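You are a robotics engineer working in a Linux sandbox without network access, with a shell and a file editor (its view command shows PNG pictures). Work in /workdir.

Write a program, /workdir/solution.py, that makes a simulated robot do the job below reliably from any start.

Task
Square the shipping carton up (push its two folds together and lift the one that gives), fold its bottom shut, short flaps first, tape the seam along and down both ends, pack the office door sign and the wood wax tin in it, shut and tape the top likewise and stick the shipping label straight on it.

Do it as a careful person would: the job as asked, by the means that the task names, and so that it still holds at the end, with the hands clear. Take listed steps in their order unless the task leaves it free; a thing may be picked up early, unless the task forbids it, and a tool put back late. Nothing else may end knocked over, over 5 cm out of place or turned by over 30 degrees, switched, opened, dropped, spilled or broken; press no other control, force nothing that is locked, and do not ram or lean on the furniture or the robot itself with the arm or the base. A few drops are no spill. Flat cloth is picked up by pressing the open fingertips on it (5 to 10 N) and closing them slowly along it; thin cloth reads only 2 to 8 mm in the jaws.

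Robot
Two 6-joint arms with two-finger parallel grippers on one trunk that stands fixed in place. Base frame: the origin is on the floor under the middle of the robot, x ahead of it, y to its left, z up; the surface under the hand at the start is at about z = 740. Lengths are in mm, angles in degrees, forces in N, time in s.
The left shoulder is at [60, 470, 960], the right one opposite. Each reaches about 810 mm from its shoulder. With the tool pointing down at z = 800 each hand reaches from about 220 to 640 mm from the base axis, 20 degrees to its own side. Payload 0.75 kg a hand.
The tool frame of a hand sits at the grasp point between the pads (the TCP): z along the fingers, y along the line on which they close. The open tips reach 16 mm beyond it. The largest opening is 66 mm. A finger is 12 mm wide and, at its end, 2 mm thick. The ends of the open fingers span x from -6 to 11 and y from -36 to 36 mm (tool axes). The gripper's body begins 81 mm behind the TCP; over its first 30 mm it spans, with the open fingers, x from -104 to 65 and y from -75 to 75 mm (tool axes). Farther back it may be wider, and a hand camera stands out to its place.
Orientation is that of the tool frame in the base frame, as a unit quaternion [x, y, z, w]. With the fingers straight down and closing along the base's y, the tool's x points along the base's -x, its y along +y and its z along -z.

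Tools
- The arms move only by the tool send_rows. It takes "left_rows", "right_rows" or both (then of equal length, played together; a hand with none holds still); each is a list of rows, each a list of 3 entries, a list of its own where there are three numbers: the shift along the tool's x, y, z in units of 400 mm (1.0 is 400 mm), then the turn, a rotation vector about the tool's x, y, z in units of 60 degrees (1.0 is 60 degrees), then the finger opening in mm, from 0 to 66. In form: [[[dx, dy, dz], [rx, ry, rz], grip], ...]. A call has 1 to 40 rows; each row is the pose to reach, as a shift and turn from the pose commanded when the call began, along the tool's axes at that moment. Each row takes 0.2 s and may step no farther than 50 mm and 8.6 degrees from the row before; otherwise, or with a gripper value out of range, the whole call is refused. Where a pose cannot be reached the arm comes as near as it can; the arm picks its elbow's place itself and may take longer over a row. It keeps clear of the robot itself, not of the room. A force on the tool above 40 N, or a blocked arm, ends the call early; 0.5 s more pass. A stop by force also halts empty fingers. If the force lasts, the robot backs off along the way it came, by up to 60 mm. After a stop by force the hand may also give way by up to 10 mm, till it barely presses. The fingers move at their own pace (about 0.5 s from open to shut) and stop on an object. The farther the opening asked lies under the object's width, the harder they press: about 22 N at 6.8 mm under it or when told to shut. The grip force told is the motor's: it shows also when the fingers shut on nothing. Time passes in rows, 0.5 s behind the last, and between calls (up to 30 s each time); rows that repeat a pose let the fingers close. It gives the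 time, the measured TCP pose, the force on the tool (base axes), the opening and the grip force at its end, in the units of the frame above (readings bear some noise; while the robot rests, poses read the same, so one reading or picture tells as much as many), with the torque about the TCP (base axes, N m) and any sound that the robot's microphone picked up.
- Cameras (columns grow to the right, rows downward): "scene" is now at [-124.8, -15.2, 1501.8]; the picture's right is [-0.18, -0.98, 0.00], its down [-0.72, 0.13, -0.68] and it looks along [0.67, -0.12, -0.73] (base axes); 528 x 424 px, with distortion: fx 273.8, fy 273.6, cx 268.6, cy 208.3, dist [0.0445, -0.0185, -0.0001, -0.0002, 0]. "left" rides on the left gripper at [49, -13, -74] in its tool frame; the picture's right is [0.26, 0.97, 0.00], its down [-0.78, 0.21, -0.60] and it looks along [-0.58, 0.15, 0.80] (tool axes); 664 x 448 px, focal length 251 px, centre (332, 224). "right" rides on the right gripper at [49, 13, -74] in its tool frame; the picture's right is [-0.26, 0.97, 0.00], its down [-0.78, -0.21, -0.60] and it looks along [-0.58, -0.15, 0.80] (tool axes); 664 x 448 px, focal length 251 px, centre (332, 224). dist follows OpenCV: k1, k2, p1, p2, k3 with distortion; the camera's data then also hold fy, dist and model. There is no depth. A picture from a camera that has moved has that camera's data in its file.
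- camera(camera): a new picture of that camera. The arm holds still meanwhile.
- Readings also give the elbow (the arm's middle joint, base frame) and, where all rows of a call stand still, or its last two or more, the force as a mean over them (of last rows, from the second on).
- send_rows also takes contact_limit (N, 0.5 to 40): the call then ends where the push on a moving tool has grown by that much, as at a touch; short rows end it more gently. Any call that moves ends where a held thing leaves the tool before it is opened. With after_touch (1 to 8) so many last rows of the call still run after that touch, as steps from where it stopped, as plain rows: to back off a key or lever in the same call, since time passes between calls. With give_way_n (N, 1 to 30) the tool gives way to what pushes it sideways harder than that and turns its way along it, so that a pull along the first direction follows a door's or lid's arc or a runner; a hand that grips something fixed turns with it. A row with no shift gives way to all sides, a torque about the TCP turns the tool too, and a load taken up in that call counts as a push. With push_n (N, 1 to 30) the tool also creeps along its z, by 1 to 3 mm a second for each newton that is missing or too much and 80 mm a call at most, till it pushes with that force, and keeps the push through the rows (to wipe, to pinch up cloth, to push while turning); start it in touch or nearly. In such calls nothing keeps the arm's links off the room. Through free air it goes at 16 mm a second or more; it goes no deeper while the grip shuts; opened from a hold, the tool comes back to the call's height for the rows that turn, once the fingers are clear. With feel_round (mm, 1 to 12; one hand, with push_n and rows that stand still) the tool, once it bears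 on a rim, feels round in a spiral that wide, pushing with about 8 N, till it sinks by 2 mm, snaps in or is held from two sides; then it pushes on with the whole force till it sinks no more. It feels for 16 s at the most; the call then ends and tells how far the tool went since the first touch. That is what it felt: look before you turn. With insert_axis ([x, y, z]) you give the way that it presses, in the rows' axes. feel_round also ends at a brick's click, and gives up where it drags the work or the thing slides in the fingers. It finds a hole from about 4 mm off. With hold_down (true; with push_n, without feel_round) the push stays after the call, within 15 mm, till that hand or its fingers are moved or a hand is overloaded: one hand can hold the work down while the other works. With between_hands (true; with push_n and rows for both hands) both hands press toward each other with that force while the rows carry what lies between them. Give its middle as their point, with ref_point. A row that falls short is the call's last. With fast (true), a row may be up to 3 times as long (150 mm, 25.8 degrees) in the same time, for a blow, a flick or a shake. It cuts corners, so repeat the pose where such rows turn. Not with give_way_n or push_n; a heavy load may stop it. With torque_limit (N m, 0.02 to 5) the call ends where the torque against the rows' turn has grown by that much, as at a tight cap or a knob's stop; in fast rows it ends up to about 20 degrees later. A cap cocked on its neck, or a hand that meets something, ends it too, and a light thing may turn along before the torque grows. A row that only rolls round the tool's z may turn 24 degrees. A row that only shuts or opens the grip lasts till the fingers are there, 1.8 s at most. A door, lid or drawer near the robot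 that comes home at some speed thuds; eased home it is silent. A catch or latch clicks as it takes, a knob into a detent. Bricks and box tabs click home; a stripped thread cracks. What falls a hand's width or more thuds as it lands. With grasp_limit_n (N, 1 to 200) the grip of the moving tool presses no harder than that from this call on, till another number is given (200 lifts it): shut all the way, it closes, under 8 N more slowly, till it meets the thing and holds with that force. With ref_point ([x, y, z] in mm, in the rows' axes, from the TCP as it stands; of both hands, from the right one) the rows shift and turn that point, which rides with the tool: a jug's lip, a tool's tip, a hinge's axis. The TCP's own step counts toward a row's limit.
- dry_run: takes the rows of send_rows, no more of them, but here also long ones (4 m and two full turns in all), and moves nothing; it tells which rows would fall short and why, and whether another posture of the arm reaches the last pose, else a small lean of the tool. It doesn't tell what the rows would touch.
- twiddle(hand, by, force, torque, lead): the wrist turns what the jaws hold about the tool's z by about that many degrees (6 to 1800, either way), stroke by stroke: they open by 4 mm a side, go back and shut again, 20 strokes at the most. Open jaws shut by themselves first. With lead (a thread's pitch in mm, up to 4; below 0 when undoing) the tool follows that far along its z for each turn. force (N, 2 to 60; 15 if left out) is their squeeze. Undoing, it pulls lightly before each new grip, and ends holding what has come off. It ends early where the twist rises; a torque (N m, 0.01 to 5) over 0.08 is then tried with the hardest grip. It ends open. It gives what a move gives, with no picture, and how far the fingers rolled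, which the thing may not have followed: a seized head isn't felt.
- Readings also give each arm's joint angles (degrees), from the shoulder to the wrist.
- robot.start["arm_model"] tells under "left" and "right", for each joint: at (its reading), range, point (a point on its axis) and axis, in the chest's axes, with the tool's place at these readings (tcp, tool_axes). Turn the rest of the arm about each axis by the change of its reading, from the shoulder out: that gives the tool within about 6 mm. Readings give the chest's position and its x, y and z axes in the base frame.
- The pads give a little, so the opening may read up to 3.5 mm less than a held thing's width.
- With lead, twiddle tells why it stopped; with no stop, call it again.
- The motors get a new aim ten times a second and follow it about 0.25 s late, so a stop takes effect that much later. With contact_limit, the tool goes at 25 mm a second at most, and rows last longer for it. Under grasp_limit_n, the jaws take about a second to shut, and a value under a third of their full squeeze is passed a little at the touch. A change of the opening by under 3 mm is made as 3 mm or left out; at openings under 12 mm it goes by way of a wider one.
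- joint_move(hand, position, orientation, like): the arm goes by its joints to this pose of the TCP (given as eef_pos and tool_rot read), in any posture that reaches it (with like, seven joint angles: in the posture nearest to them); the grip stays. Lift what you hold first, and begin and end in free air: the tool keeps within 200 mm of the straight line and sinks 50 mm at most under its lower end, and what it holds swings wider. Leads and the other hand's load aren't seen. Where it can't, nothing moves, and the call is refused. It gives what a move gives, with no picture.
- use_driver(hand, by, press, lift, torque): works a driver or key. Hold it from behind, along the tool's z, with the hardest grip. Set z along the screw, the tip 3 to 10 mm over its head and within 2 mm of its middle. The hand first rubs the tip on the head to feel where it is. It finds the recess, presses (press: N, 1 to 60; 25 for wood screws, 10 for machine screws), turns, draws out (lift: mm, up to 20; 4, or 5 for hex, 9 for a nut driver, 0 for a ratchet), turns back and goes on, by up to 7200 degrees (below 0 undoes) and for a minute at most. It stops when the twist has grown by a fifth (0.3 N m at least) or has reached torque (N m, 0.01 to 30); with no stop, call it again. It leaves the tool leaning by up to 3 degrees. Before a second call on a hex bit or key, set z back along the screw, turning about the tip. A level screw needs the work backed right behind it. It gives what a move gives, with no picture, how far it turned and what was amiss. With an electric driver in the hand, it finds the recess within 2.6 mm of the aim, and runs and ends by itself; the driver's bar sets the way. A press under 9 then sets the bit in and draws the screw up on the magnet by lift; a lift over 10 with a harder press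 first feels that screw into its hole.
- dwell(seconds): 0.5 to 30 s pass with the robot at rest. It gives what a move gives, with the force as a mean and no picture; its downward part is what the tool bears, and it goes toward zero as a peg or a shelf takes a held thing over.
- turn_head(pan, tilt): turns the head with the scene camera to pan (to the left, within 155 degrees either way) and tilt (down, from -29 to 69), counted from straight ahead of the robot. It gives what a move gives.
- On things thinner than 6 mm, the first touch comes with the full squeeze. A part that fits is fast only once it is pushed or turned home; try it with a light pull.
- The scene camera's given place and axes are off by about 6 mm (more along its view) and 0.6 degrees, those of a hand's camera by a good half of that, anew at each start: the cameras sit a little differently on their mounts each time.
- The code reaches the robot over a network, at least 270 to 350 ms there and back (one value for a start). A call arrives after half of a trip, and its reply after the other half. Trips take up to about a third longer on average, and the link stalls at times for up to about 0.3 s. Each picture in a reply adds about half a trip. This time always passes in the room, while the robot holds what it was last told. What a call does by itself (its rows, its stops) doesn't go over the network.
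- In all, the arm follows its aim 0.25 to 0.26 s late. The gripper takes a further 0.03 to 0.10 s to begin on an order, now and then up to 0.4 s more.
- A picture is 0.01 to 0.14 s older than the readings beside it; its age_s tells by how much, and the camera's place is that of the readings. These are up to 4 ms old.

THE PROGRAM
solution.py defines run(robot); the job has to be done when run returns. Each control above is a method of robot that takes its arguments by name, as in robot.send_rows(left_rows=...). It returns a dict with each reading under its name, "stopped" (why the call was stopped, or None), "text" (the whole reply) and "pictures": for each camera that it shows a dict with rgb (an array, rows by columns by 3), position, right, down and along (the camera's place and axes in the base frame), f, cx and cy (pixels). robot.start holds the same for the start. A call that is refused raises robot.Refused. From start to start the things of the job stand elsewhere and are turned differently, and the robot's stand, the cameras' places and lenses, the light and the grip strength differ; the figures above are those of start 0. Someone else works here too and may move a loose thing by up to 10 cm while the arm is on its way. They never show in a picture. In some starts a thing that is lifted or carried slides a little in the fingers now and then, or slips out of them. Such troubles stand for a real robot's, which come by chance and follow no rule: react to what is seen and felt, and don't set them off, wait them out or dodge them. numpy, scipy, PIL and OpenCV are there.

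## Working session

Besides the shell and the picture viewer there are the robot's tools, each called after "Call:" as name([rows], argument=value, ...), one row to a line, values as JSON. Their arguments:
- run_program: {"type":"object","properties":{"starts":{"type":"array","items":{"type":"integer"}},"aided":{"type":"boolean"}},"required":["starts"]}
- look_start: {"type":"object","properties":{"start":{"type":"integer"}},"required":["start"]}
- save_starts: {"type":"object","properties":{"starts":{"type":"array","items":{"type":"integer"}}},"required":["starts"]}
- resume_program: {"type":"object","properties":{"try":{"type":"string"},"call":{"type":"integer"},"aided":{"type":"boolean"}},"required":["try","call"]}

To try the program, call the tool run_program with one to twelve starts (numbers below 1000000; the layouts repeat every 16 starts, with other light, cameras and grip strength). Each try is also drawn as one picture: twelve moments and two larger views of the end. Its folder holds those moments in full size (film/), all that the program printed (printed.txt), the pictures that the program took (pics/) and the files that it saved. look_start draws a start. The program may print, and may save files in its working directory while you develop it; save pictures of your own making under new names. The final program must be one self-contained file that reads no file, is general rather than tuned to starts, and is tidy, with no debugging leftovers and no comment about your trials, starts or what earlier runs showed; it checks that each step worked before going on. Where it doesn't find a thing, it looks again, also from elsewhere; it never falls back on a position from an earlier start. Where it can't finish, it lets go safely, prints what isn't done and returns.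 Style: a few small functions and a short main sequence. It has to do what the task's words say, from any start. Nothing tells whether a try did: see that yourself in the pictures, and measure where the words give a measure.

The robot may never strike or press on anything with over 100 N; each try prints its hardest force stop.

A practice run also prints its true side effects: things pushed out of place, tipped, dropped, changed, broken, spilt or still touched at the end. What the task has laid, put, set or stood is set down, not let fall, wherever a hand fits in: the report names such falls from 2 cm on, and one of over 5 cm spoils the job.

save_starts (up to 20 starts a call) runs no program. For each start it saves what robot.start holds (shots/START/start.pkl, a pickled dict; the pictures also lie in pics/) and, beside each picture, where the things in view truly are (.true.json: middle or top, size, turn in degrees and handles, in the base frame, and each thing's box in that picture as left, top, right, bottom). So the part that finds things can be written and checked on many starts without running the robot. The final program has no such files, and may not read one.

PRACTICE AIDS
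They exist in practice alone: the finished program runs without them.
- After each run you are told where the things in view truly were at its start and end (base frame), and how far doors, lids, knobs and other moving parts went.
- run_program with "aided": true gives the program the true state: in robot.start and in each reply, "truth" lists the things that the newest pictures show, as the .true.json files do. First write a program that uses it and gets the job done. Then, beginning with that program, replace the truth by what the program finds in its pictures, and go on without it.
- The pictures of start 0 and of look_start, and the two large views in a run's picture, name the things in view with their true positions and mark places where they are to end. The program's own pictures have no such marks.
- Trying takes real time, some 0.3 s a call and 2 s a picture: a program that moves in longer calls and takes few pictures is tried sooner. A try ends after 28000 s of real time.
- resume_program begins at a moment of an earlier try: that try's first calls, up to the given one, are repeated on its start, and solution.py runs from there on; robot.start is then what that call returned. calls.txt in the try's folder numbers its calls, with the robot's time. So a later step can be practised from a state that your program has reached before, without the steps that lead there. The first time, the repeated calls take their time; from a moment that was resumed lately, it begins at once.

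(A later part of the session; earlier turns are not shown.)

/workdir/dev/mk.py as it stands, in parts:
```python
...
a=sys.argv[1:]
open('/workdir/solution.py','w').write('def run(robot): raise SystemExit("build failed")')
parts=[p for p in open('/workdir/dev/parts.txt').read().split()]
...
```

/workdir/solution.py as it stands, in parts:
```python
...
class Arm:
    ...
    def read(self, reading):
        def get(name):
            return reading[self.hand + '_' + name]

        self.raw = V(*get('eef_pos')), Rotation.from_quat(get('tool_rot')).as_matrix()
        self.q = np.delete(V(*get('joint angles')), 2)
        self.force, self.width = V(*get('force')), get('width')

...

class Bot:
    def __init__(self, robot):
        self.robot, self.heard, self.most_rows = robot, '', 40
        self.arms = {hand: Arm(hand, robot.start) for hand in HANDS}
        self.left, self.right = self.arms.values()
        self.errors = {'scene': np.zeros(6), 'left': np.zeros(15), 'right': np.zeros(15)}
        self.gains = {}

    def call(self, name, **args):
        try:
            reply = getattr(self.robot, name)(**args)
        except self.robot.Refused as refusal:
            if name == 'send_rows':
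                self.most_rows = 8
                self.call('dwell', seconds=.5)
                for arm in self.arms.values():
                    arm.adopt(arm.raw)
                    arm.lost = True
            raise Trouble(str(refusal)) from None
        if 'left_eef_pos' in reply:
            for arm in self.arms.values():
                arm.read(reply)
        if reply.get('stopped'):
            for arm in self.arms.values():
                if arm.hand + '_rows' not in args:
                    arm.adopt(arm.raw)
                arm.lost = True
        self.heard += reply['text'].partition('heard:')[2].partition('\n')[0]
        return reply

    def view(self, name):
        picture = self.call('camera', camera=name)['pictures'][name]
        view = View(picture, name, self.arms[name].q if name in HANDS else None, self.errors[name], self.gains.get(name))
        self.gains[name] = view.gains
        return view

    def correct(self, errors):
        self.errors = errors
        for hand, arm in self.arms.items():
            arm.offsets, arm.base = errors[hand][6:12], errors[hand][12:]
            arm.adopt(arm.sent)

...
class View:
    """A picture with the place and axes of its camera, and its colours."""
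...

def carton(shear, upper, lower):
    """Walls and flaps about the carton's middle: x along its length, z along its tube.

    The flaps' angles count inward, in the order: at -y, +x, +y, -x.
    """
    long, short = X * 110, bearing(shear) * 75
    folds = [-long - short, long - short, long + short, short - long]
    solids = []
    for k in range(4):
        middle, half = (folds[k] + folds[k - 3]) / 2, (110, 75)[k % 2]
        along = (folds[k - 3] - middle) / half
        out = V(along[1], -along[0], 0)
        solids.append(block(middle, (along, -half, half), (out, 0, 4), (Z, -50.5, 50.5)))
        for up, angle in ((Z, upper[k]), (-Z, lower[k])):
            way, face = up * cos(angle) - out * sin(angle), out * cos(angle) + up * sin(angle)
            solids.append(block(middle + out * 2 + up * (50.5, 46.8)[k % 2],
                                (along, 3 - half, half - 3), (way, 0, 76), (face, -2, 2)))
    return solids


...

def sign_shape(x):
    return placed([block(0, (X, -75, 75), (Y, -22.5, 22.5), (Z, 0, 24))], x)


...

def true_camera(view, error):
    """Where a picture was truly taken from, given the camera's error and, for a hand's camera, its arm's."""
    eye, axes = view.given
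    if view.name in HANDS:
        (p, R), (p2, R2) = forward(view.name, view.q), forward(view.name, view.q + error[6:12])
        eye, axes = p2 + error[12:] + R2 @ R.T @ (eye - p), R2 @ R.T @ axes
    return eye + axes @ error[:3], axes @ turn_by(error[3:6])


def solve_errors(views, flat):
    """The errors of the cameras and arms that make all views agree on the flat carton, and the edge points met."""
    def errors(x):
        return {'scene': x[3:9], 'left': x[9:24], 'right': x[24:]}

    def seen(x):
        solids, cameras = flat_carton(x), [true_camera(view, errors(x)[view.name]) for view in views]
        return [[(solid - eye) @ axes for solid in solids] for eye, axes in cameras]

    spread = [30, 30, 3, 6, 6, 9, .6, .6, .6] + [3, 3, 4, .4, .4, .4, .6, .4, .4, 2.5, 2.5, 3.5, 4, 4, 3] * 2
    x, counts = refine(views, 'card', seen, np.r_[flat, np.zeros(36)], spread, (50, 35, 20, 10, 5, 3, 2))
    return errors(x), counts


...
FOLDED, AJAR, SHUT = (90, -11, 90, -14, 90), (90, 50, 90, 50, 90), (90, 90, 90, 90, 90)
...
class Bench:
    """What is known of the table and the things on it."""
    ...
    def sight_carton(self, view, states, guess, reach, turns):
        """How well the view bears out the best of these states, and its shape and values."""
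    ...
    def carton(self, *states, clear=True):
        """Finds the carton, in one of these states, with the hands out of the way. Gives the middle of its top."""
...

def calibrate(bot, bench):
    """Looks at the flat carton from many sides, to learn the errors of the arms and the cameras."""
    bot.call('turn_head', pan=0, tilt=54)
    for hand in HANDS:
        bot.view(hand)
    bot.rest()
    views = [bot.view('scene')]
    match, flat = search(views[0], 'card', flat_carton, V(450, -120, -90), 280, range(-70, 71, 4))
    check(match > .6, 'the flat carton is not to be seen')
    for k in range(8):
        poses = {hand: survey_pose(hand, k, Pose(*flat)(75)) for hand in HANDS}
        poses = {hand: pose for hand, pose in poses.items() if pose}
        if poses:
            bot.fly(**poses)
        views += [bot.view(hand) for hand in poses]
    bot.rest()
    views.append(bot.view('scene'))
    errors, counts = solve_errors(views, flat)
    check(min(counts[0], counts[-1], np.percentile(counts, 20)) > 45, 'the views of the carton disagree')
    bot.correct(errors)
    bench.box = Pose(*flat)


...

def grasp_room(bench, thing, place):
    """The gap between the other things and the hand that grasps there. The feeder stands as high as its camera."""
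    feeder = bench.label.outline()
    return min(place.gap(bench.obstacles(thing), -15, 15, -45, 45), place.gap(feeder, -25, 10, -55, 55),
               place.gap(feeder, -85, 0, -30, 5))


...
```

View /tmp/m3.png

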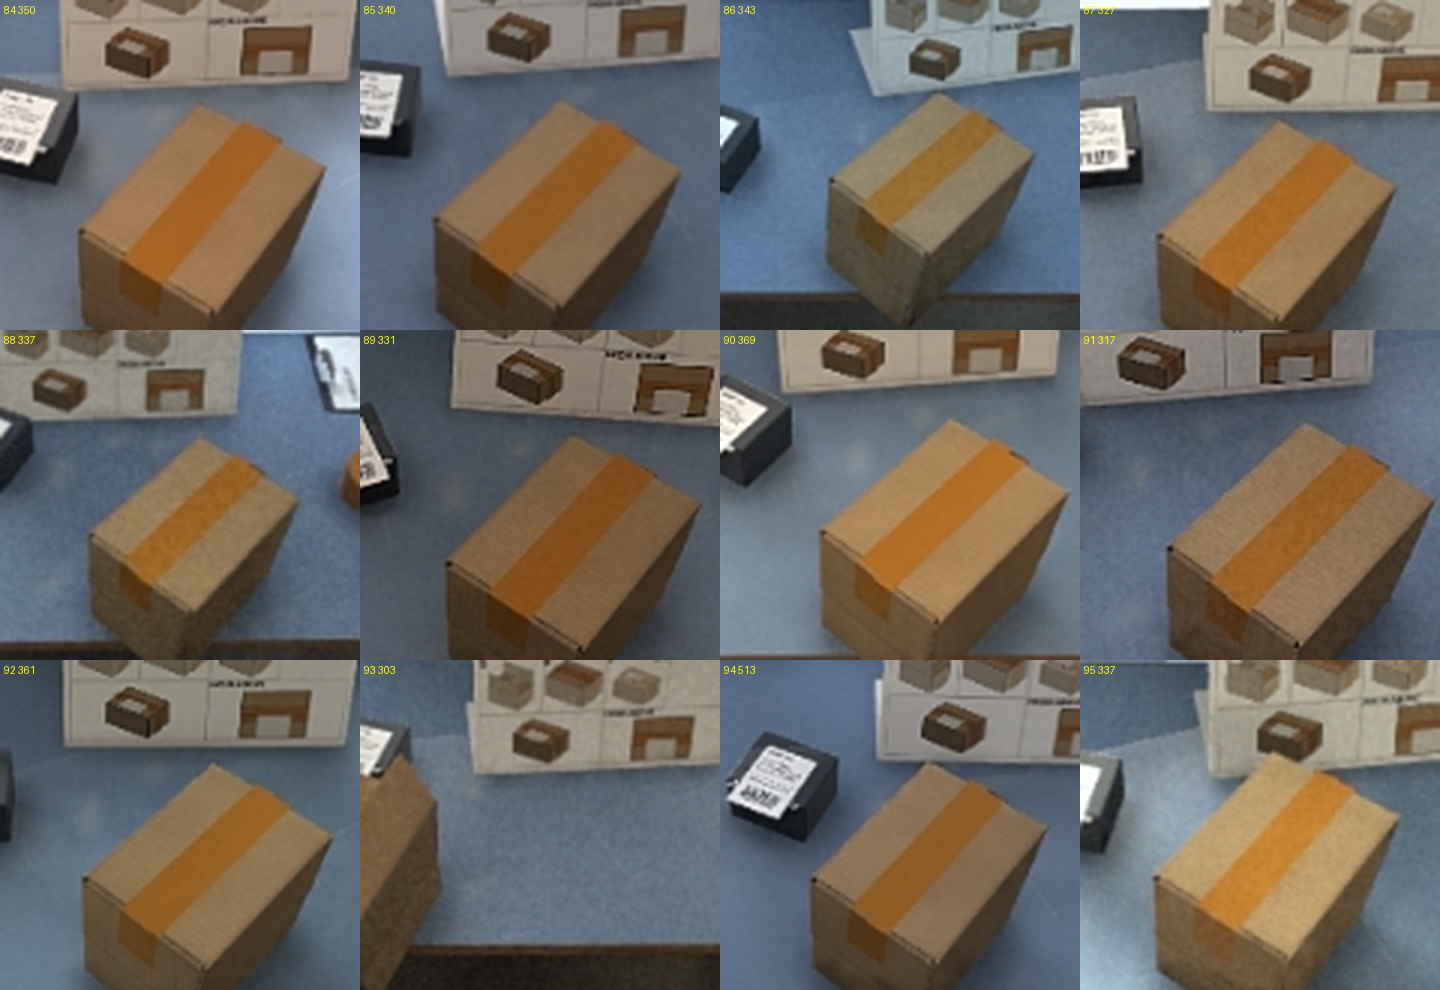

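View /workdir/runs/098_start84/film.png

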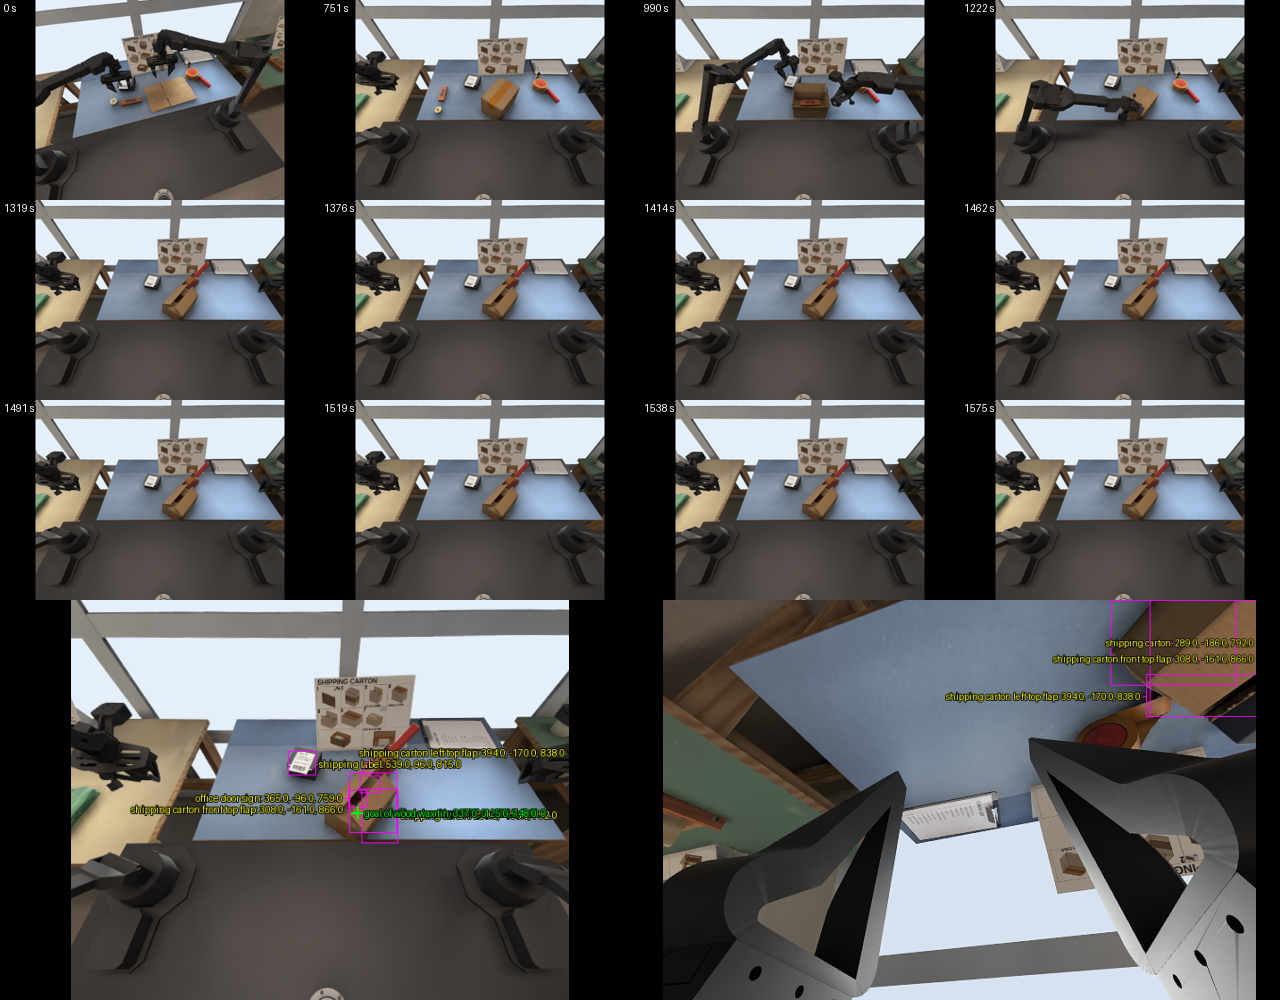

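```bash
cd /workdir; cat dev/off.py | head -60; sed -n 434,612p solution.py; sed -n 795,832p solution.py; for s in 84 85 86 87 88 89 90 91 92 93 94 95; do echo $s $(stat -c %y runs/098_start$s/pics/00[0-9]_scene.png | head -1 | cut -c12-19) $(stat -c %y runs/098_start$s/film.png | cut -c12-19); done
```

```text
import sys
src=''.join(open('/workdir/dev/'+p).read() for p in open('/workdir/dev/parts.txt').read().split())
exec(src); np.set_printoptions(precision=0,suppress=True,linewidth=170); P_=print
def level_grid(xs, ys, z):
    xs, ys = np.meshgrid(xs, ys)
    return np.dstack([xs, ys, np.full(xs.shape, z)])


PLATE = 185.0
TABLE_TINT = V(.865, .985, 1.15)
TABLE_TOP = level_grid(np.arange(330, 650, 5), np.arange(-500, 340, 5), TABLE).reshape(-1, 3)


class View:
    """A picture with the place and axes of its camera, and its colours."""

    def __init__(self, picture, name, q, error, gains=None):
        self.name, self.q = name, q
        self.given = V(*picture['position']), np.column_stack([picture[way] for way in ('right', 'down', 'along')])
        self.eye, self.axes = true_camera(self, error)
        self.focal, self.centre = V(picture['f'], picture.get('fy', picture['f'])), V(picture['cx'], picture['cy'])
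        self.dist = picture.get('dist', np.zeros(5))
        rgb = cv2.GaussianBlur(picture['rgb'].astype(np.float32), (0, 0), .6)
        self.gains = self.white_balance(rgb) if gains is None else gains
        r, g, b = (rgb * self.gains).astype(np.float32).transpose(2, 0, 1)
        warm, red, light = (r - b) / (r + b + 20), (r - g) / (r + g + 20), (r + g + b) / 3
        rosy, table = (r - 2 * g + b) / (np.minimum(r + g, 150) + 30), (warm < -.05) & (light > 35)
        bare = self.at(light, TABLE_TOP)[self.at(table, TABLE_TOP) > .9]
        usual = np.median(bare) if len(bare) > 50 else 120
        white = (light > min(1.35 * usual, 225)) & (abs(warm) < .09)
        self.warm, self.red, self.light, self.table = warm, red, light, table
        self.colours = {
            'card': (r - b, (warm > .07) & (red < .2), table),
            'wood': (r - b, (warm > .12) & (red > .15) & (red < .33), table),
            'gun': (r - b, (warm > .2) & (red > .17), warm < .15),
            'red': (rosy * 200, rosy > .19, rosy < .19),
            'lid': (g - b, (warm > .01) & (red < .085) & (light > .9 * usual), warm < .01),
            'paper': (light, white, ~white),
        }

    def white_balance(self, rgb):
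        """The gains that give the bluest part of the table top its known tint."""
        seen = np.column_stack([self.at(rgb[..., k], TABLE_TOP) for k in range(3)])
        seen = seen[(seen.sum(1) > 150) & (seen.max(1) < 245)]
        if len(seen) < 100:
            return np.ones(3)
        warm = seen[:, 0] / seen[:, 2]
        tint = np.median(seen[warm < np.percentile(warm, 45)], 0)
        return np.clip(TABLE_TINT * tint.mean() / tint, .85, 1.15)

    def sees(self, points):
        return (points - self.eye) @ self.axes

    def pixels(self, seen):
        xy = seen[..., :2] / np.maximum(seen[..., 2:], 1)
        r2 = np.minimum((xy ** 2).sum(-1, keepdims=True), 2.5)
        return self.centre + self.focal * xy * (1 + r2 * (self.dist[0] + r2 * (self.dist[1] + r2 * self.dist[4])))

    def sample(self, image, pixels):
        return map_coordinates(image.astype(np.float32), [pixels[..., 1], pixels[..., 0]], order=1)

    def at(self, image, points):
        return self.sample(image, self.pixels(self.sees(points)))

    def shadow(self, points, z):
        """Where the lines of sight to these points meet a level plane."""
        return (self.eye + (points - self.eye) * (z - self.eye[2]) / (points[:, 2:] - self.eye[2]))[:, :2]

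    def fit(self, colour, shape, guess, spread, radii):
        x, (count,) = refine([self], colour, lambda x: [[self.sees(solid) for solid in shape(x)]], guess, spread, radii)
        return x, count

    def bears_out(self, colour, solids):
        """The share of the solids' outline that is an edge of their colour.

        Gaps, slivers and what the robot's own plate hides don't count.
        """
        contrast, inside, _ = self.colours[colour]
        seen, body = [self.sees(solid) for solid in solids], np.zeros(inside.shape, np.uint8)
        for solid in seen:
            cv2.fillConvexPoly(body, cv2.convexHull(self.pixels(solid).round().astype(np.int32)), 1)
        weights, normals = self.outline(seen)
        within, beyond = (self.pixels(weights @ np.vstack(seen)) + normals * k for k in (-2, 2))
        body = binary_fill_holes(body)
        counts = (self.sample(body, within * 1.5 - beyond / 2) > .9) & (self.sample(body, beyond) < .5)
        counts &= self.shadow(weights @ np.vstack(solids), TABLE)[:, 0] > PLATE + 45
        falls = self.sample(contrast / (self.light + 20), within) / 2 > self.sample(contrast / (self.light + 20), beyond)
        return self.sample(inside, within) @ (falls & counts) / (counts.sum() + 1)

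    def outline(self, solids):
        """Points on the outline of convex solids (camera axes), as weights of their corners, and the outward ways."""
        flat = [self.focal * s[:, :2] / np.maximum(s[:, 2:], 1) for s in solids]
        starts = np.cumsum([0] + [len(s) for s in solids])
        hulls, samples, normals = [], [], []
        for s, xy, start in zip(solids, flat, starts):
            if s[:, 2].min() < 8:
                continue
            ring = cv2.convexHull(xy.astype(np.float32), returnPoints=False).ravel()
            sides = xy[np.roll(ring, -1)] - xy[ring]
            lengths = np.hypot(*sides.T)
            out = sides[:, ::-1] * V(1, -1) / np.maximum(lengths, 1e-6)[:, None]
            hulls.append((out, (out * xy[ring]).sum(1)))
            for i, j, length, n in zip(ring, np.roll(ring, -1), lengths, out):
                count = min(int(length / 2.5 + .7), 20)
                samples += [(start + i, start + j, (k + .5) / count) for k in range(count)]
                normals += [n] * count
        weights, normals = np.zeros((len(samples), starts[-1])), np.reshape(normals, (-1, 2))
        for row, (i, j, t) in zip(weights, samples):
            row[[i, j]] = 1 - t, t
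        seen = weights @ np.vstack(solids)
        free = np.ones(len(seen), bool)
        for step in (.03, 3):
            probe = self.focal * seen[:, :2] / seen[:, 2:] + normals * step
            for out, limit in hulls:
                free &= (probe @ out.T - limit).max(1) > 0
        return weights[free], normals[free]

    def edges(self, solids, colour, radius):
        """The outline's points for which the picture shows an edge nearby, their outward ways and the edges' pixels."""
        contrast, inside, outside = self.colours[colour]
        weights, normals = self.outline(solids)
        steps = np.arange(-radius - 3, radius + 3.1, .5)
        line = self.pixels(weights @ np.vstack(solids))[:, None] + normals[:, None] * steps[:, None]
        fall = -gaussian_filter1d(self.sample(contrast, line), 1.2, order=1)
        fits = (self.sample(inside, line[:, 2:-10]) > .5) & (self.sample(outside, line[:, 11:-1]) > .5)
        peak = (fall[:, 6:-6] >= fall[:, 5:-7]) & (fall[:, 6:-6] > fall[:, 7:-5])
        score = fall[:, 6:-6] * fits * peak / (1 + (steps[6:-6] / radius) ** 2)
        found = np.flatnonzero(score.max(1, initial=0) > 1)
        k = score[found].argmax(1) + 6
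        before, top, after = (fall[found, k + i] for i in (-1, 0, 1))
        shift = (before - after) / (before - 2 * top + after) / 4
        return weights[found], normals[found], line[found, k] + normals[found] * shift[:, None]


def refine(views, colour, seen, guess, spread, radii):
    """Fits the values x, known to lie about spread from the guess, so that the outlines seen(x) meet the edges.

    seen(x) gives the solids in each view's camera axes. Also returns the number of edge points met in each view.
    """
    x, spread = V(*guess), V(*spread)
    for radius in radii:
        marks = [view.edges(solids, colour, radius) for view, solids in zip(views, seen(x))]

        def offsets(x):
            return [((view.pixels(weights @ np.vstack(solids)) - pixels) * normals).sum(1)
                    for view, solids, (weights, normals, pixels) in zip(views, seen(x), marks)]

        error = np.concatenate(offsets(x))
        slopes = np.column_stack([np.concatenate(offsets(x + nudge / 100)) - error for nudge in np.diag(spread)]) * 100
        step = np.zeros(len(x))
        for scale in np.geomspace(radius, max(radius / 6, .5), 8):
            trusted = slopes.T / (1 + ((error + slopes @ step) / scale) ** 2) / max(scale, 1.5) ** 2
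            step = -np.linalg.solve(trusted @ slopes + np.eye(len(x)), trusted @ error + (x - guess) / spread)
        x = x + step * spread
    return x, [int((abs(e) < 1).sum()) for e in offsets(x)]


def search(view, colour, shape, guess, reach, turns, cell=3):
    """Where, within reach of the guess (x, y, yaw, ...), the shape best covers its colour, and how well (up to 1)."""
    _, inside, outside = view.colours[colour]
    corners = np.vstack(shape(guess))
    z = corners[:, 2].mean()

    def shadow(points):
        return view.shadow(points, z) - guess[:2]

    size, far = int(np.hypot(*shadow(corners).T).max() / cell * 1.1) + 6, int(reach / cell)
    grid = np.arange(-size - far, size + far + 1) * cell
    score = view.at(inside * 1. - outside, level_grid(guess[0] + grid, guess[1] + grid, z))
    best = -1, guess
    for turn in turns:
        x = V(*guess[:2], guess[2] + turn, *guess[3:])
        mask = np.zeros((2 * size + 1,) * 2, np.float32)
        for solid in shape(x):
            cv2.fillConvexPoly(mask, cv2.convexHull((shadow(solid) / cell + size).round().astype(np.int32)), 1)
        stencil = 2 * mask - cv2.dilate(mask, np.ones((9, 9)))
        _, match, _, place = cv2.minMaxLoc(cv2.matchTemplate(score, stencil / abs(stencil).sum(), cv2.TM_CCORR))
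        x[:2] += (V(*place) - far) * cell
        best = max(best, (match, x), key=lambda option: option[0])
    return best


class Bench:
    """What is known of the table and the things on it."""

    def __init__(self, bot):
        self.bot = bot
        self.edge = self.site = self.taping_site = self.box = self.shape = self.state = self.view = self.grip = None
        self.sign = Thing('door sign', 'wood', sign_shape, (-75, 75, -23, 23), 'left', 45, (430, 150, 0), range(-90, 90, 6))
        self.tin = Thing('wax tin', 'lid', tin_shape, (-27, 27, -27, 27), 'left', 54, (430, 150, 0), [0])
        self.gun = Thing('tape gun', 'gun', gun_shape, (-154, 154, -62, 62), 'right', 22, (480, -520, 10),
                         range(-180, 180, 5))
        self.label = Thing('label', 'paper', label_shape(FEEDER), (-57, 86, -60, 60), 'left', 0, (570, 130, 0),
                           range(-60, 61, 5))
        self.handle = Thing('tape gun', 'red', handle_shape, None, 'right', 22, (460, -530, 0), range(-90, 90, 5))
        self.things = self.sign, self.tin, self.gun, self.label

    def obstacles(self, *spared):
        return np.vstack([thing.outline() for thing in self.things if thing.place and thing not in spared])

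    def glance(self, hand, target):
        """A picture of the target from the hand's camera, high above it."""
        away = bearing(heading(target - SHOULDER[hand]))
        R = frame(-Z * cos(20) + away * sin(20), np.cross(Z, away))
        self.bot.fly(**{hand: reaching(hand, target - away * 90 + Z * 270, R, 66)})
        return self.bot.view(hand)

    def find(self, thing, view=None):
        """Looks for a thing with the scene camera, and then with a hand's camera from several places."""
        if view is None:
            self.bot.rest()
            view = self.bot.view('scene')
        place = thing.sight(view, thing.region, 180 if thing is self.label else 290, thing.turns)
        for dx, dy in ((0, 0), (-100, 120), (100, 120), (-100, -120), (100, -120)):
            if place is None:
                guess = thing.region + V(dx, dy, 0)
                place = thing.sight(self.glance(thing.hand, V(*guess[:2], TABLE)), guess, 140, thing.turns)
        check(place, 'the %s is not to be seen' % thing.name)
        thing.place = place
        return place
84 00:00:00 00:00:00
85 00:00:00 00:00:00
86 00:00:00 00:00:00
87 00:00:00 00:00:00
88 00:00:00 00:00:00
89 00:00:00 00:00:00
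90 00:00:00 00:00:00
91 00:00:00 00:00:00
92 00:00:00 00:00:00
93 00:00:00 00:00:00
94 00:00:00 00:00:00
95 00:00:00 00:00:00
```

```bash
cd /workdir; cat > /tmp/pk.py <<'E'
import glob, numpy as np
from PIL import Image, ImageDraw
S=[85,86,87,88,89,90,91,92,94,95]
w,h=332,224
M=Image.new('RGB',(w*5,h*4))
for i,s in enumerate(S):
    fs=sorted(glob.glob(f'runs/098_start{s}/pics/*_left.png'))
    print(s,[f[-12:-9] for f in fs])
E
python3 /tmp/pk.py; sed -n 912,926p solution.py
```

```text
85 ['000', '002', '014', '019', '023', '030', '035', '040', '047', '056', '068', '090', '384', '403', '408', '427', '587', '617']
86 ['000', '002', '014', '018', '022', '029', '034', '039', '044', '054', '066', '089', '398', '417', '422', '441', '608']
87 ['000', '002', '014', '018', '021', '026', '030', '033', '043', '055', '078', '370', '389', '394', '413', '575']
88 ['000', '002', '014', '019', '023', '028', '032', '037', '043', '051', '063', '085', '391', '410', '415', '434', '604']
89 ['000', '002', '014', '019', '023', '028', '032', '037', '043', '052', '064', '084', '385', '404', '409', '428', '638']
90 ['000', '002', '014', '019', '023', '030', '034', '039', '045', '054', '066', '089', '424', '443', '448', '467', '630']
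91 ['000', '002', '013', '018', '022', '027', '032', '037', '045', '052', '064', '358', '377', '382', '401', '564']
92 ['000', '002', '014', '019', '023', '028', '032', '037', '043', '052', '064', '087', '402', '421', '426', '445', '643']
94 ['000', '002', '013', '017', '021', '028', '032', '036', '042', '051', '064', '087', '567', '586', '591', '610', '773']
95 ['000', '002', '014', '018', '021', '026', '030', '033', '042', '055', '079', '101', '103', '387', '391', '393', '395', '414', '419', '435', '670']
    def packed(self, thing):
        """The thing's place, if a look from above shows it in the open carton.

        The sign is redder than the floor there, and the tin paler. The place holds for a tin that lies on the sign.
        """
        view = self.glance('left', self.box(0, 0, -90))
        floor = np.array([self.box(u, v, -78) for u in range(-90, 91, 4) for v in range(-56, 57, 4)])
        red, light = view.at(view.red, floor), view.at(view.light, floor)
        if thing is self.sign:
            shows, least = red > np.median(red) + .06, .1
        else:
            shows, least = (red < np.median(red) - .018) & (light > 1.3 * np.median(light)), .035
        if shows.mean() > least:
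            return Pose(*np.median(view.shadow(floor[shows], self.box.o[2] - 50), 0), self.box.yaw)
```

```bash
cd /workdir; cat > /tmp/pk.py <<'E'
from PIL import Image, ImageDraw
S={85:427,86:441,87:413,88:434,89:428,90:467,91:401,92:445,94:610,95:435}
w,h=330,260
M=Image.new('RGB',(w*5,h*2))
for i,(s,n) in enumerate(S.items()):
    im=Image.open(f'runs/098_start{s}/pics/{n}_left.png').convert('RGB').crop((220,0,220+w,h))
    ImageDraw.Draw(im).text((4,4),f'{s} {n}',fill='yellow')
    M.paste(im,(i%5*w,i//5*h))
M.save('/tmp/m4.png')
E
python3 /tmp/pk.py
cat > /tmp/w93.py <<'E'
import json,time,numpy as np
from PIL import Image
exec(open('/workdir/solution.py').read()); np.set_printoptions(precision=0,suppress=True,linewidth=170)
def load(n):
    d=json.load(open(f'/workdir/runs/098_start93/pics/{n}_scene.json')); d['rgb']=np.asarray(Image.open(f'/workdir/runs/098_start93/pics/{n}_scene.png').convert('RGB'))
    return d
import inspect
d=load(274); print(list(d))
src=open('/workdir/solution.py').read()
print(src[src.index('def true_camera'):src.index('def solve_errors')])
print(src[src.index('    def view(self, name)'):src.index('    def correct')])
print(src[src.index('def carton(shear'):src.index('def sign_shape')])
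print(src[src.index('def calibrate'):src.index('def grasp_room')])
print(src[src.index('class Bot'):src.index('    def call(')])
E
python3 /tmp/w93.py; cat runs/098_start93/pics/274_scene.json
```

```text
['position', 'right', 'down', 'along', 'f', 'cx', 'cy', 'fy', 'dist', 'model', 'age_s', 'rgb']
def true_camera(view, error):
    """Where a picture was truly taken from, given the camera's error and, for a hand's camera, its arm's."""
    eye, axes = view.given
    if view.name in HANDS:
        (p, R), (p2, R2) = forward(view.name, view.q), forward(view.name, view.q + error[6:12])
        eye, axes = p2 + error[12:] + R2 @ R.T @ (eye - p), R2 @ R.T @ axes
    return eye + axes @ error[:3], axes @ turn_by(error[3:6])



    def view(self, name):
        picture = self.call('camera', camera=name)['pictures'][name]
        view = View(picture, name, self.arms[name].q if name in HANDS else None, self.errors[name], self.gains.get(name))
        self.gains[name] = view.gains
        return view


def carton(shear, upper, lower):
    """Walls and flaps about the carton's middle: x along its length, z along its tube.

    The flaps' angles count inward, in the order: at -y, +x, +y, -x.
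    """
    long, short = X * 110, bearing(shear) * 75
    folds = [-long - short, long - short, long + short, short - long]
    solids = []
    for k in range(4):
        middle, half = (folds[k] + folds[k - 3]) / 2, (110, 75)[k % 2]
        along = (folds[k - 3] - middle) / half
        out = V(along[1], -along[0], 0)
        solids.append(block(middle, (along, -half, half), (out, 0, 4), (Z, -50.5, 50.5)))
        for up, angle in ((Z, upper[k]), (-Z, lower[k])):
            way, face = up * cos(angle) - out * sin(angle), out * cos(angle) + up * sin(angle)
            solids.append(block(middle + out * 2 + up * (50.5, 46.8)[k % 2],
                                (along, 3 - half, half - 3), (way, 0, 76), (face, -2, 2)))
    return solids


def placed(solids, x, z=TABLE):
    return [solid @ rot(Z, x[2]).T + V(x[0], x[1], z) for solid in solids]


def lying(x):
    """The carton on a long wall: that wall's middle and yaw, and the shear."""
    centre = V(75 * cos(x[3]), 0, 4 + 75 * sin(x[3]))
    return placed([solid @ rot(X, 90).T + centre for solid in carton(x[3], [0] * 4, [0] * 4)], x)


def flat_carton(x):
    return lying(V(*x[:3], 2))


def inverted(x):
    """The carton standing on its open flaps: middle, yaw, shear and the upper flaps' angles."""
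    return placed(carton(x[3], x[4:8], [0] * 4), x, TABLE + 126.5)


def upright(x):
    """The carton on its shut bottom: middle, yaw, shear and the top flaps' angles."""
    return placed(carton(x[3], x[4:8], [90] * 4), x, TABLE + 52.5)



def calibrate(bot, bench):
    """Looks at the flat carton from many sides, to learn the errors of the arms and the cameras."""
    bot.call('turn_head', pan=0, tilt=54)
    for hand in HANDS:
        bot.view(hand)
    bot.rest()
    views = [bot.view('scene')]
    match, flat = search(views[0], 'card', flat_carton, V(450, -120, -90), 280, range(-70, 71, 4))
    check(match > .6, 'the flat carton is not to be seen')
    for k in range(8):
        poses = {hand: survey_pose(hand, k, Pose(*flat)(75)) for hand in HANDS}
        poses = {hand: pose for hand, pose in poses.items() if pose}
        if poses:
            bot.fly(**poses)
        views += [bot.view(hand) for hand in poses]
    bot.rest()
    views.append(bot.view('scene'))
    errors, counts = solve_errors(views, flat)
    check(min(counts[0], counts[-1], np.percentile(counts, 20)) > 45, 'the views of the carton disagree')
    bot.correct(errors)
    bench.box = Pose(*flat)


def survey(bot, bench):
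    """Finds the table's near edge and the things on it."""
    bot.rest()
    view, xs = bot.view('scene'), np.arange(150, 450, 2)
    share = view.at(view.table, level_grid(xs, np.arange(-400, 341, 20), TABLE)).mean(0)
    bench.edge = float(xs[gaussian_filter1d(share, 4, order=1).argmax()])
    far = max(bench.edge - 265, 0)
    bench.site, bench.taping_site = Pose(340 + far, -90, -35), Pose(340 + far, -130 - .6 * far, -41 - .11 * far)
    for thing in bench.things:
        bench.find(thing, view)


# ---------------------------------------------------------------- the sign and the tin


class Bot:
    def __init__(self, robot):
        self.robot, self.heard, self.most_rows = robot, '', 40
        self.arms = {hand: Arm(hand, robot.start) for hand in HANDS}
        self.left, self.right = self.arms.values()
        self.errors = {'scene': np.zeros(6), 'left': np.zeros(15), 'right': np.zeros(15)}
        self.gains = {}


{"position": [-130.5, -0.1, 1492.2], "right": [-0.0005, -1.0, 0.0], "down": [-0.8084, 0.0004, -0.5886], "along": [0.5886, -0.0003, -0.8084], "f": 210.5, "cx": 268.6, "cy": 208.3, "fy": 210.3, "dist": [0.0445, -0.0185, -0.0001, -0.0002, 0], "model": "radial", "age_s": 0.043}
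```

View /tmp/m4.png

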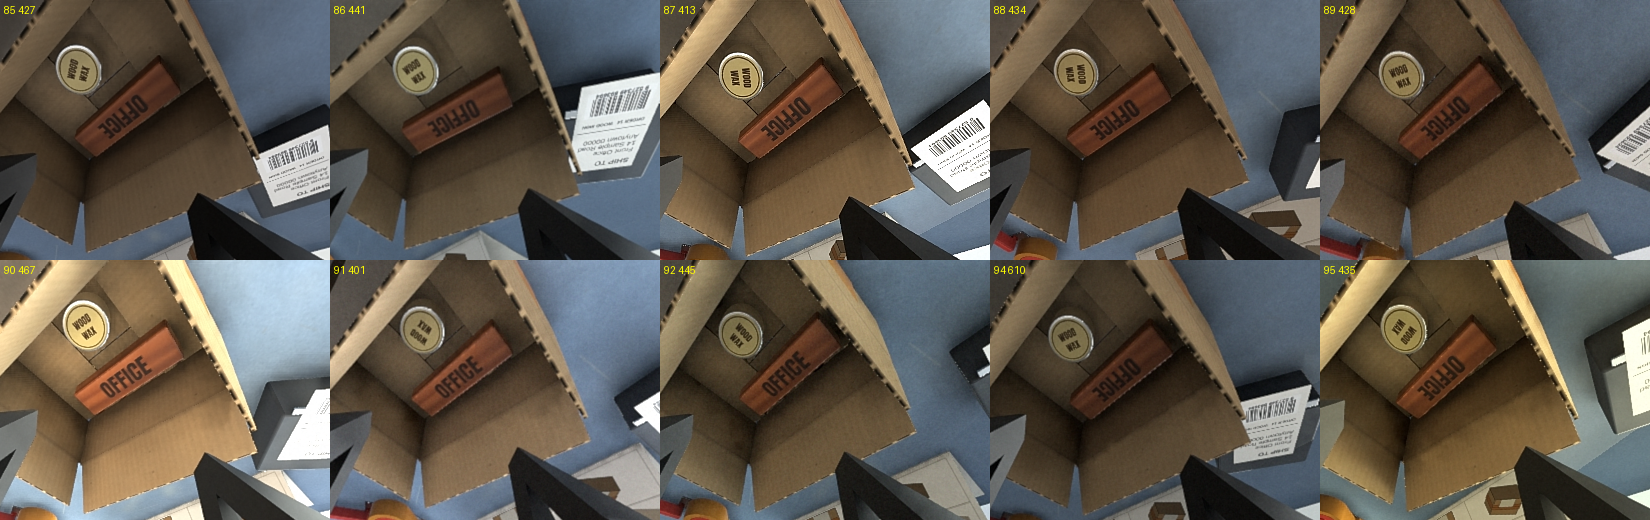

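```bash
cd /workdir; cat > /tmp/w93.py <<'E'
import json,time,numpy as np
from PIL import Image
exec(open('/workdir/solution.py').read()); np.set_printoptions(precision=0,suppress=True,linewidth=170)
def load(n):
    d=json.load(open(f'/workdir/runs/098_start93/pics/{n}_scene.json')); d['rgb']=np.asarray(Image.open(f'/workdir/runs/098_start93/pics/{n}_scene.png').convert('RGB'))
    return View(d,'scene',None,np.zeros(6))
b=Bench(None)
st=[(inverted,FOLDED),(inverted,AJAR),(inverted,SHUT)]
print(FOLDED,AJAR,SHUT)
s=b.sight_carton(load(264),st,(350,-140,-42),130,range(-40,41,5)); print('264',round(s[0],2),s[2])
g=s[2][:3]
s=b.sight_carton(load(274),st[2:],g,130,range(-40,41,5)); print('274',round(s[0],2),s[2]); g2=s[2][:3]
v=load(284)
for gg in (g,g2):
  for reach,turns in [(280, range(a, a + 45, 5)) for a in (-90, -45, 0, 45)]+[(400, range(a, a + 45, 5)) for a in (-90, -45, 0, 45)]:
    t=time.time(); s=b.sight_carton(v,st,gg,reach,turns); print(gg,reach,turns[0],round(s[0],2),s[2],round(time.time()-t,1))
E
python3 /tmp/w93.py
```

```text
(90, -11, 90, -14, 90) (90, 50, 90, 50, 90) (90, 90, 90, 90, 90)
264 0.73 [ 413. -160.  -52.   89.   35.   90.   50.   90.]
274 0.54 [ 375. -198.  -43.   89.   90.   90.   90.   90.]
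[ 413. -160.  -52.] 280 -90 0.43 [ 396.  144. -104.   87.   38.   90.   50.   90.] 0.4
[ 413. -160.  -52.] 280 -45 0.33 [371. 128. -91.  90.  51.  90.  55.  90.] 0.4
[ 413. -160.  -52.] 280 0 0.47 [391. 135. -25.  94.  51.  90.  49.  90.] 0.4
[ 413. -160.  -52.] 280 45 0.31 [338. 112.   3.  97. -17.  90. -13.  90.] 0.4
[ 413. -160.  -52.] 400 -90 0.43 [ 396.  144. -104.   87.   38.   90.   50.   90.] 0.4
[ 413. -160.  -52.] 400 -45 0.37 [298. 121. -83.  85. -25.  90. -16.  90.] 0.3
[ 413. -160.  -52.] 400 0 0.45 [392. 135. -25.  94.  53.  90.  49.  90.] 0.4
[ 413. -160.  -52.] 400 45 0.36 [336. 127.  13.  91. -19.  90. -13.  90.] 0.4
[ 375. -198.  -43.] 280 -90 0.41 [ 394.  152. -118.   86.   46.   90.   50.   90.] 0.4
[ 375. -198.  -43.] 280 -45 0.31 [387. 134. -95.  88.  50.  90.  46.  90.] 0.4
[ 375. -198.  -43.] 280 0 0.49 [358. 122. -19.  90.  90.  90.  90.  90.] 0.4
[ 375. -198.  -43.] 280 45 0.21 [ 381.  123. -150.  100.   90.   90.   89.   90.] 0.4
[ 375. -198.  -43.] 400 -90 0.42 [ 397.  146. -107.   86.   40.   90.   50.   90.] 0.4
[ 375. -198.  -43.] 400 -45 0.37 [299. 120. -81.  83. -22.  90. -15.  90.] 0.4
[ 375. -198.  -43.] 400 0 0.54 [380. 129. -21.  94.  90.  90.  90.  90.] 0.4
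[ 375. -198.  -43.] 400 45 0.36 [335. 127.  12.  91. -19.  90. -13.  90.] 0.4
```

```bash
cd /workdir; cmp solution.py runs/098_start95/solution.py && echo same; grep -nE "open\(|pickle|truth|\.json|import " solution.py; grep -niE "#.*(start [0-9]|run [0-9]|trial|debug|earlier)" solution.py; grep -n "print(" solution.py
for s in 89 92 94; do echo == $s; grep -v "send_rows$\|camera$" runs/098_start$s/calls.txt | grep -iv "dwell$\|joint_move$\|turn_head$\|dry_run$" | head -8; ls runs/098_start$s/pics | grep scene.png | cut -c1-3 | tr '\n' ' '; echo; done
python3 - <<'E'
from PIL import Image
M=Image.new('RGB',(1280,1800))
for i,s in enumerate((89,92,94)):
    M.paste(Image.open(f'/workdir/runs/098_start{s}/film.png').crop((0,0,1280,600)),(0,600*i))
M.save('/tmp/m5.png')
E
```

```text
same
1:import cv2
2:import numpy as np
3:from scipy.ndimage import binary_fill_holes, gaussian_filter1d, map_coordinates
4:from scipy.spatial.transform import Rotation
1834:        print('On the way out:', trouble)
1844:            print('Trouble:', trouble)
1877:    print('Not done: ' + ', '.join(step[0] for step in steps) if steps else 'Done.')
== 89
000 008 057 059 060 061 062 080 081 082 103 104 106 117 119 142 145 156 157 160 172 173 176 184 187 201 202 206 221 222 223 227 245 246 249 256 260 266 267 282 320 330 331 332 333 335 343 346 354 357 370 371 372 375 382 383 396 406 407 420 430 433 440 443 456 457 461 475 476 477 478 482 499 500 503 510 514 520 521 540 541 542 555 556 557 561 567 568 583 620 630 631 632 633 634 649 654 675 
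== 92
000 008 057 059 060 061 062 084 085 106 107 109 120 122 144 146 168 171 184 185 188 200 201 204 212 215 229 230 234 249 250 251 255 273 274 277 284 288 294 295 310 348 358 359 360 361 363 371 374 387 388 389 392 399 400 413 423 424 437 447 450 457 460 473 474 478 492 493 494 495 499 516 517 520 527 531 537 538 560 561 562 566 572 573 587 625 635 636 637 638 639 654 659 680 
== 94
000 008 057 059 060 061 062 084 085 106 107 109 120 122 133 135 146 148 170 173 186 187 190 202 203 206 214 217 231 232 236 251 252 253 257 275 281 282 285 293 297 328 329 332 340 344 371 372 375 382 386 390 400 401 404 411 415 430 431 433 440 444 450 451 465 502 512 513 514 515 517 525 528 536 539 552 553 554 557 564 565 578 588 589 602 612 615 622 625 638 639 643 657 658 659 660 664 681 682 685 692 696 702 703 717 755 765 766 767 768 769 784 789 810 
```

View /tmp/m5.png

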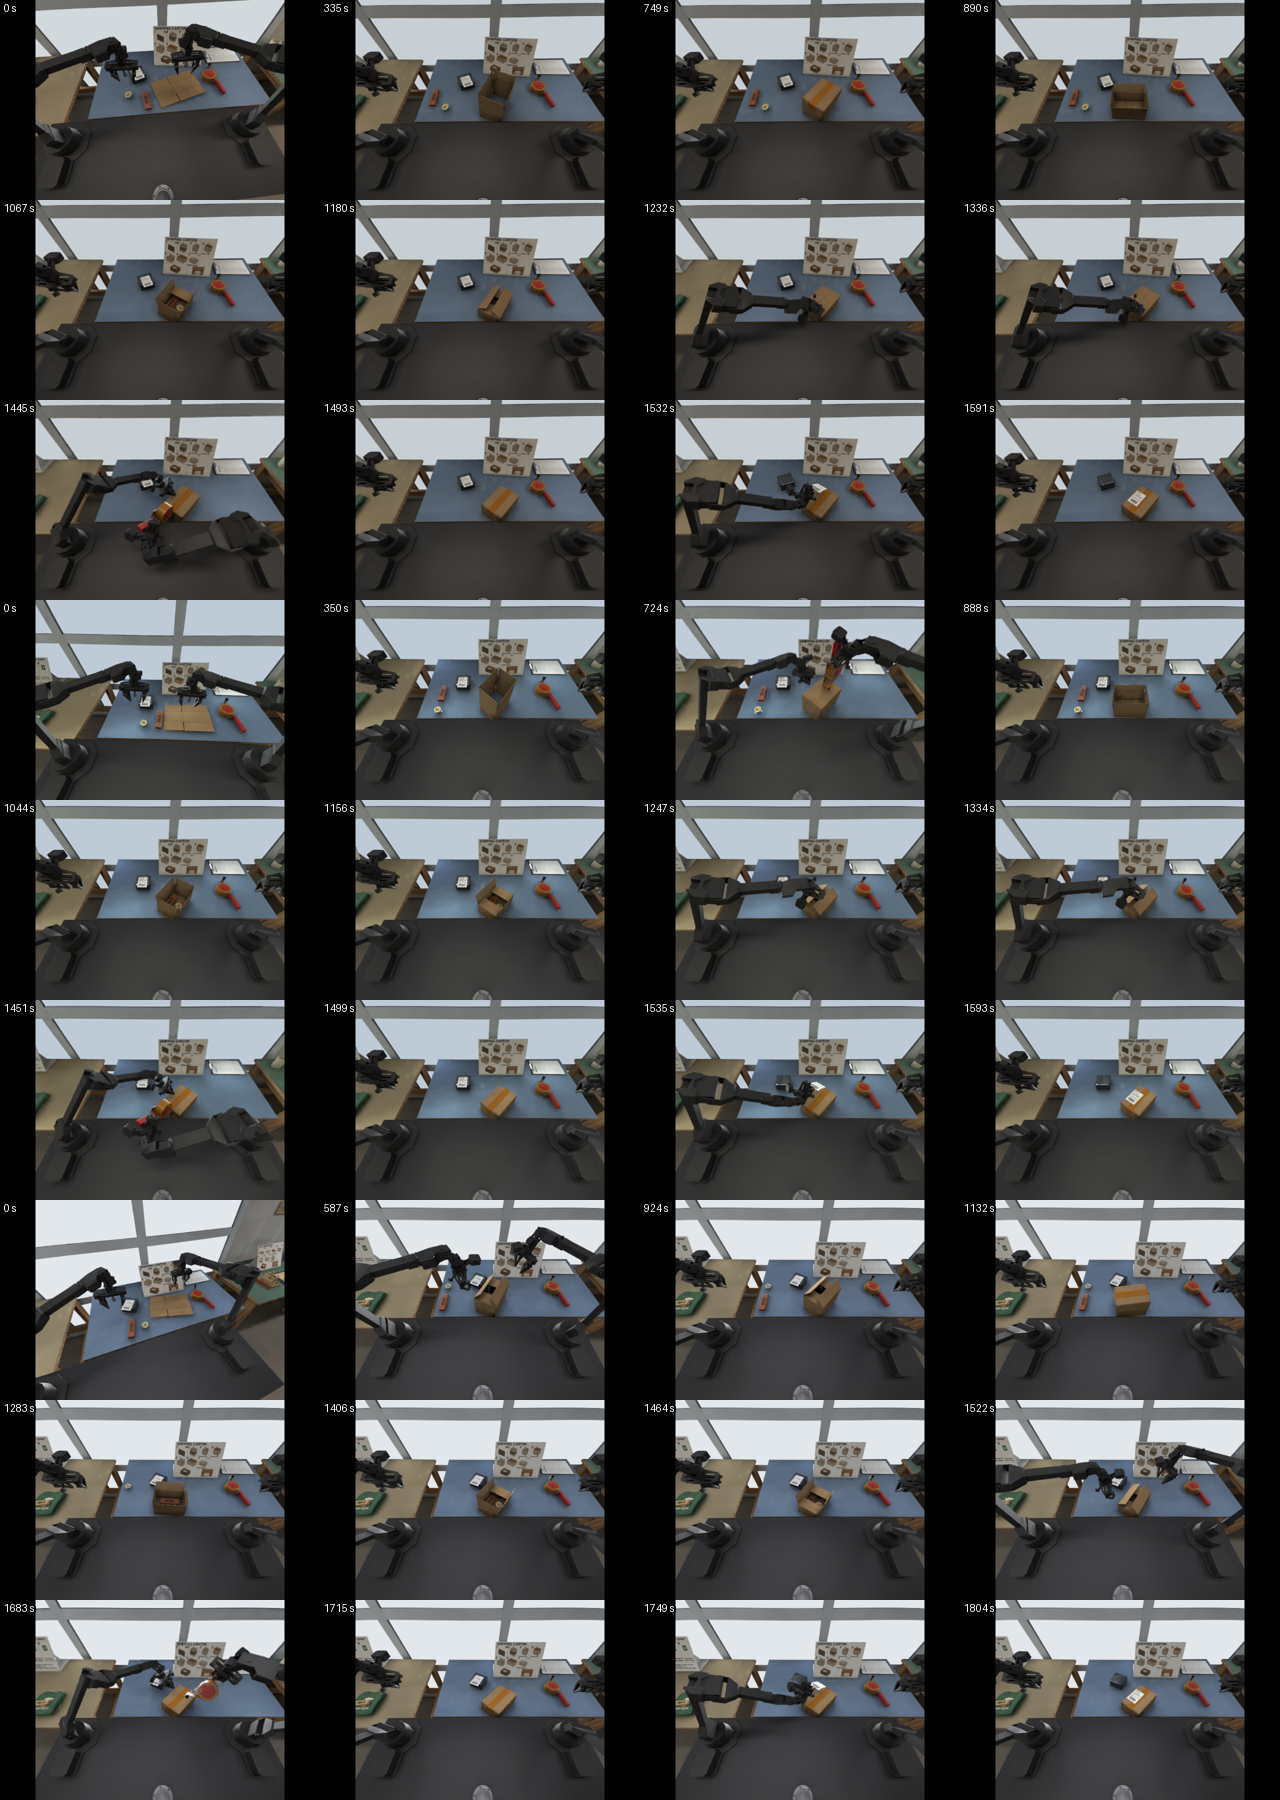

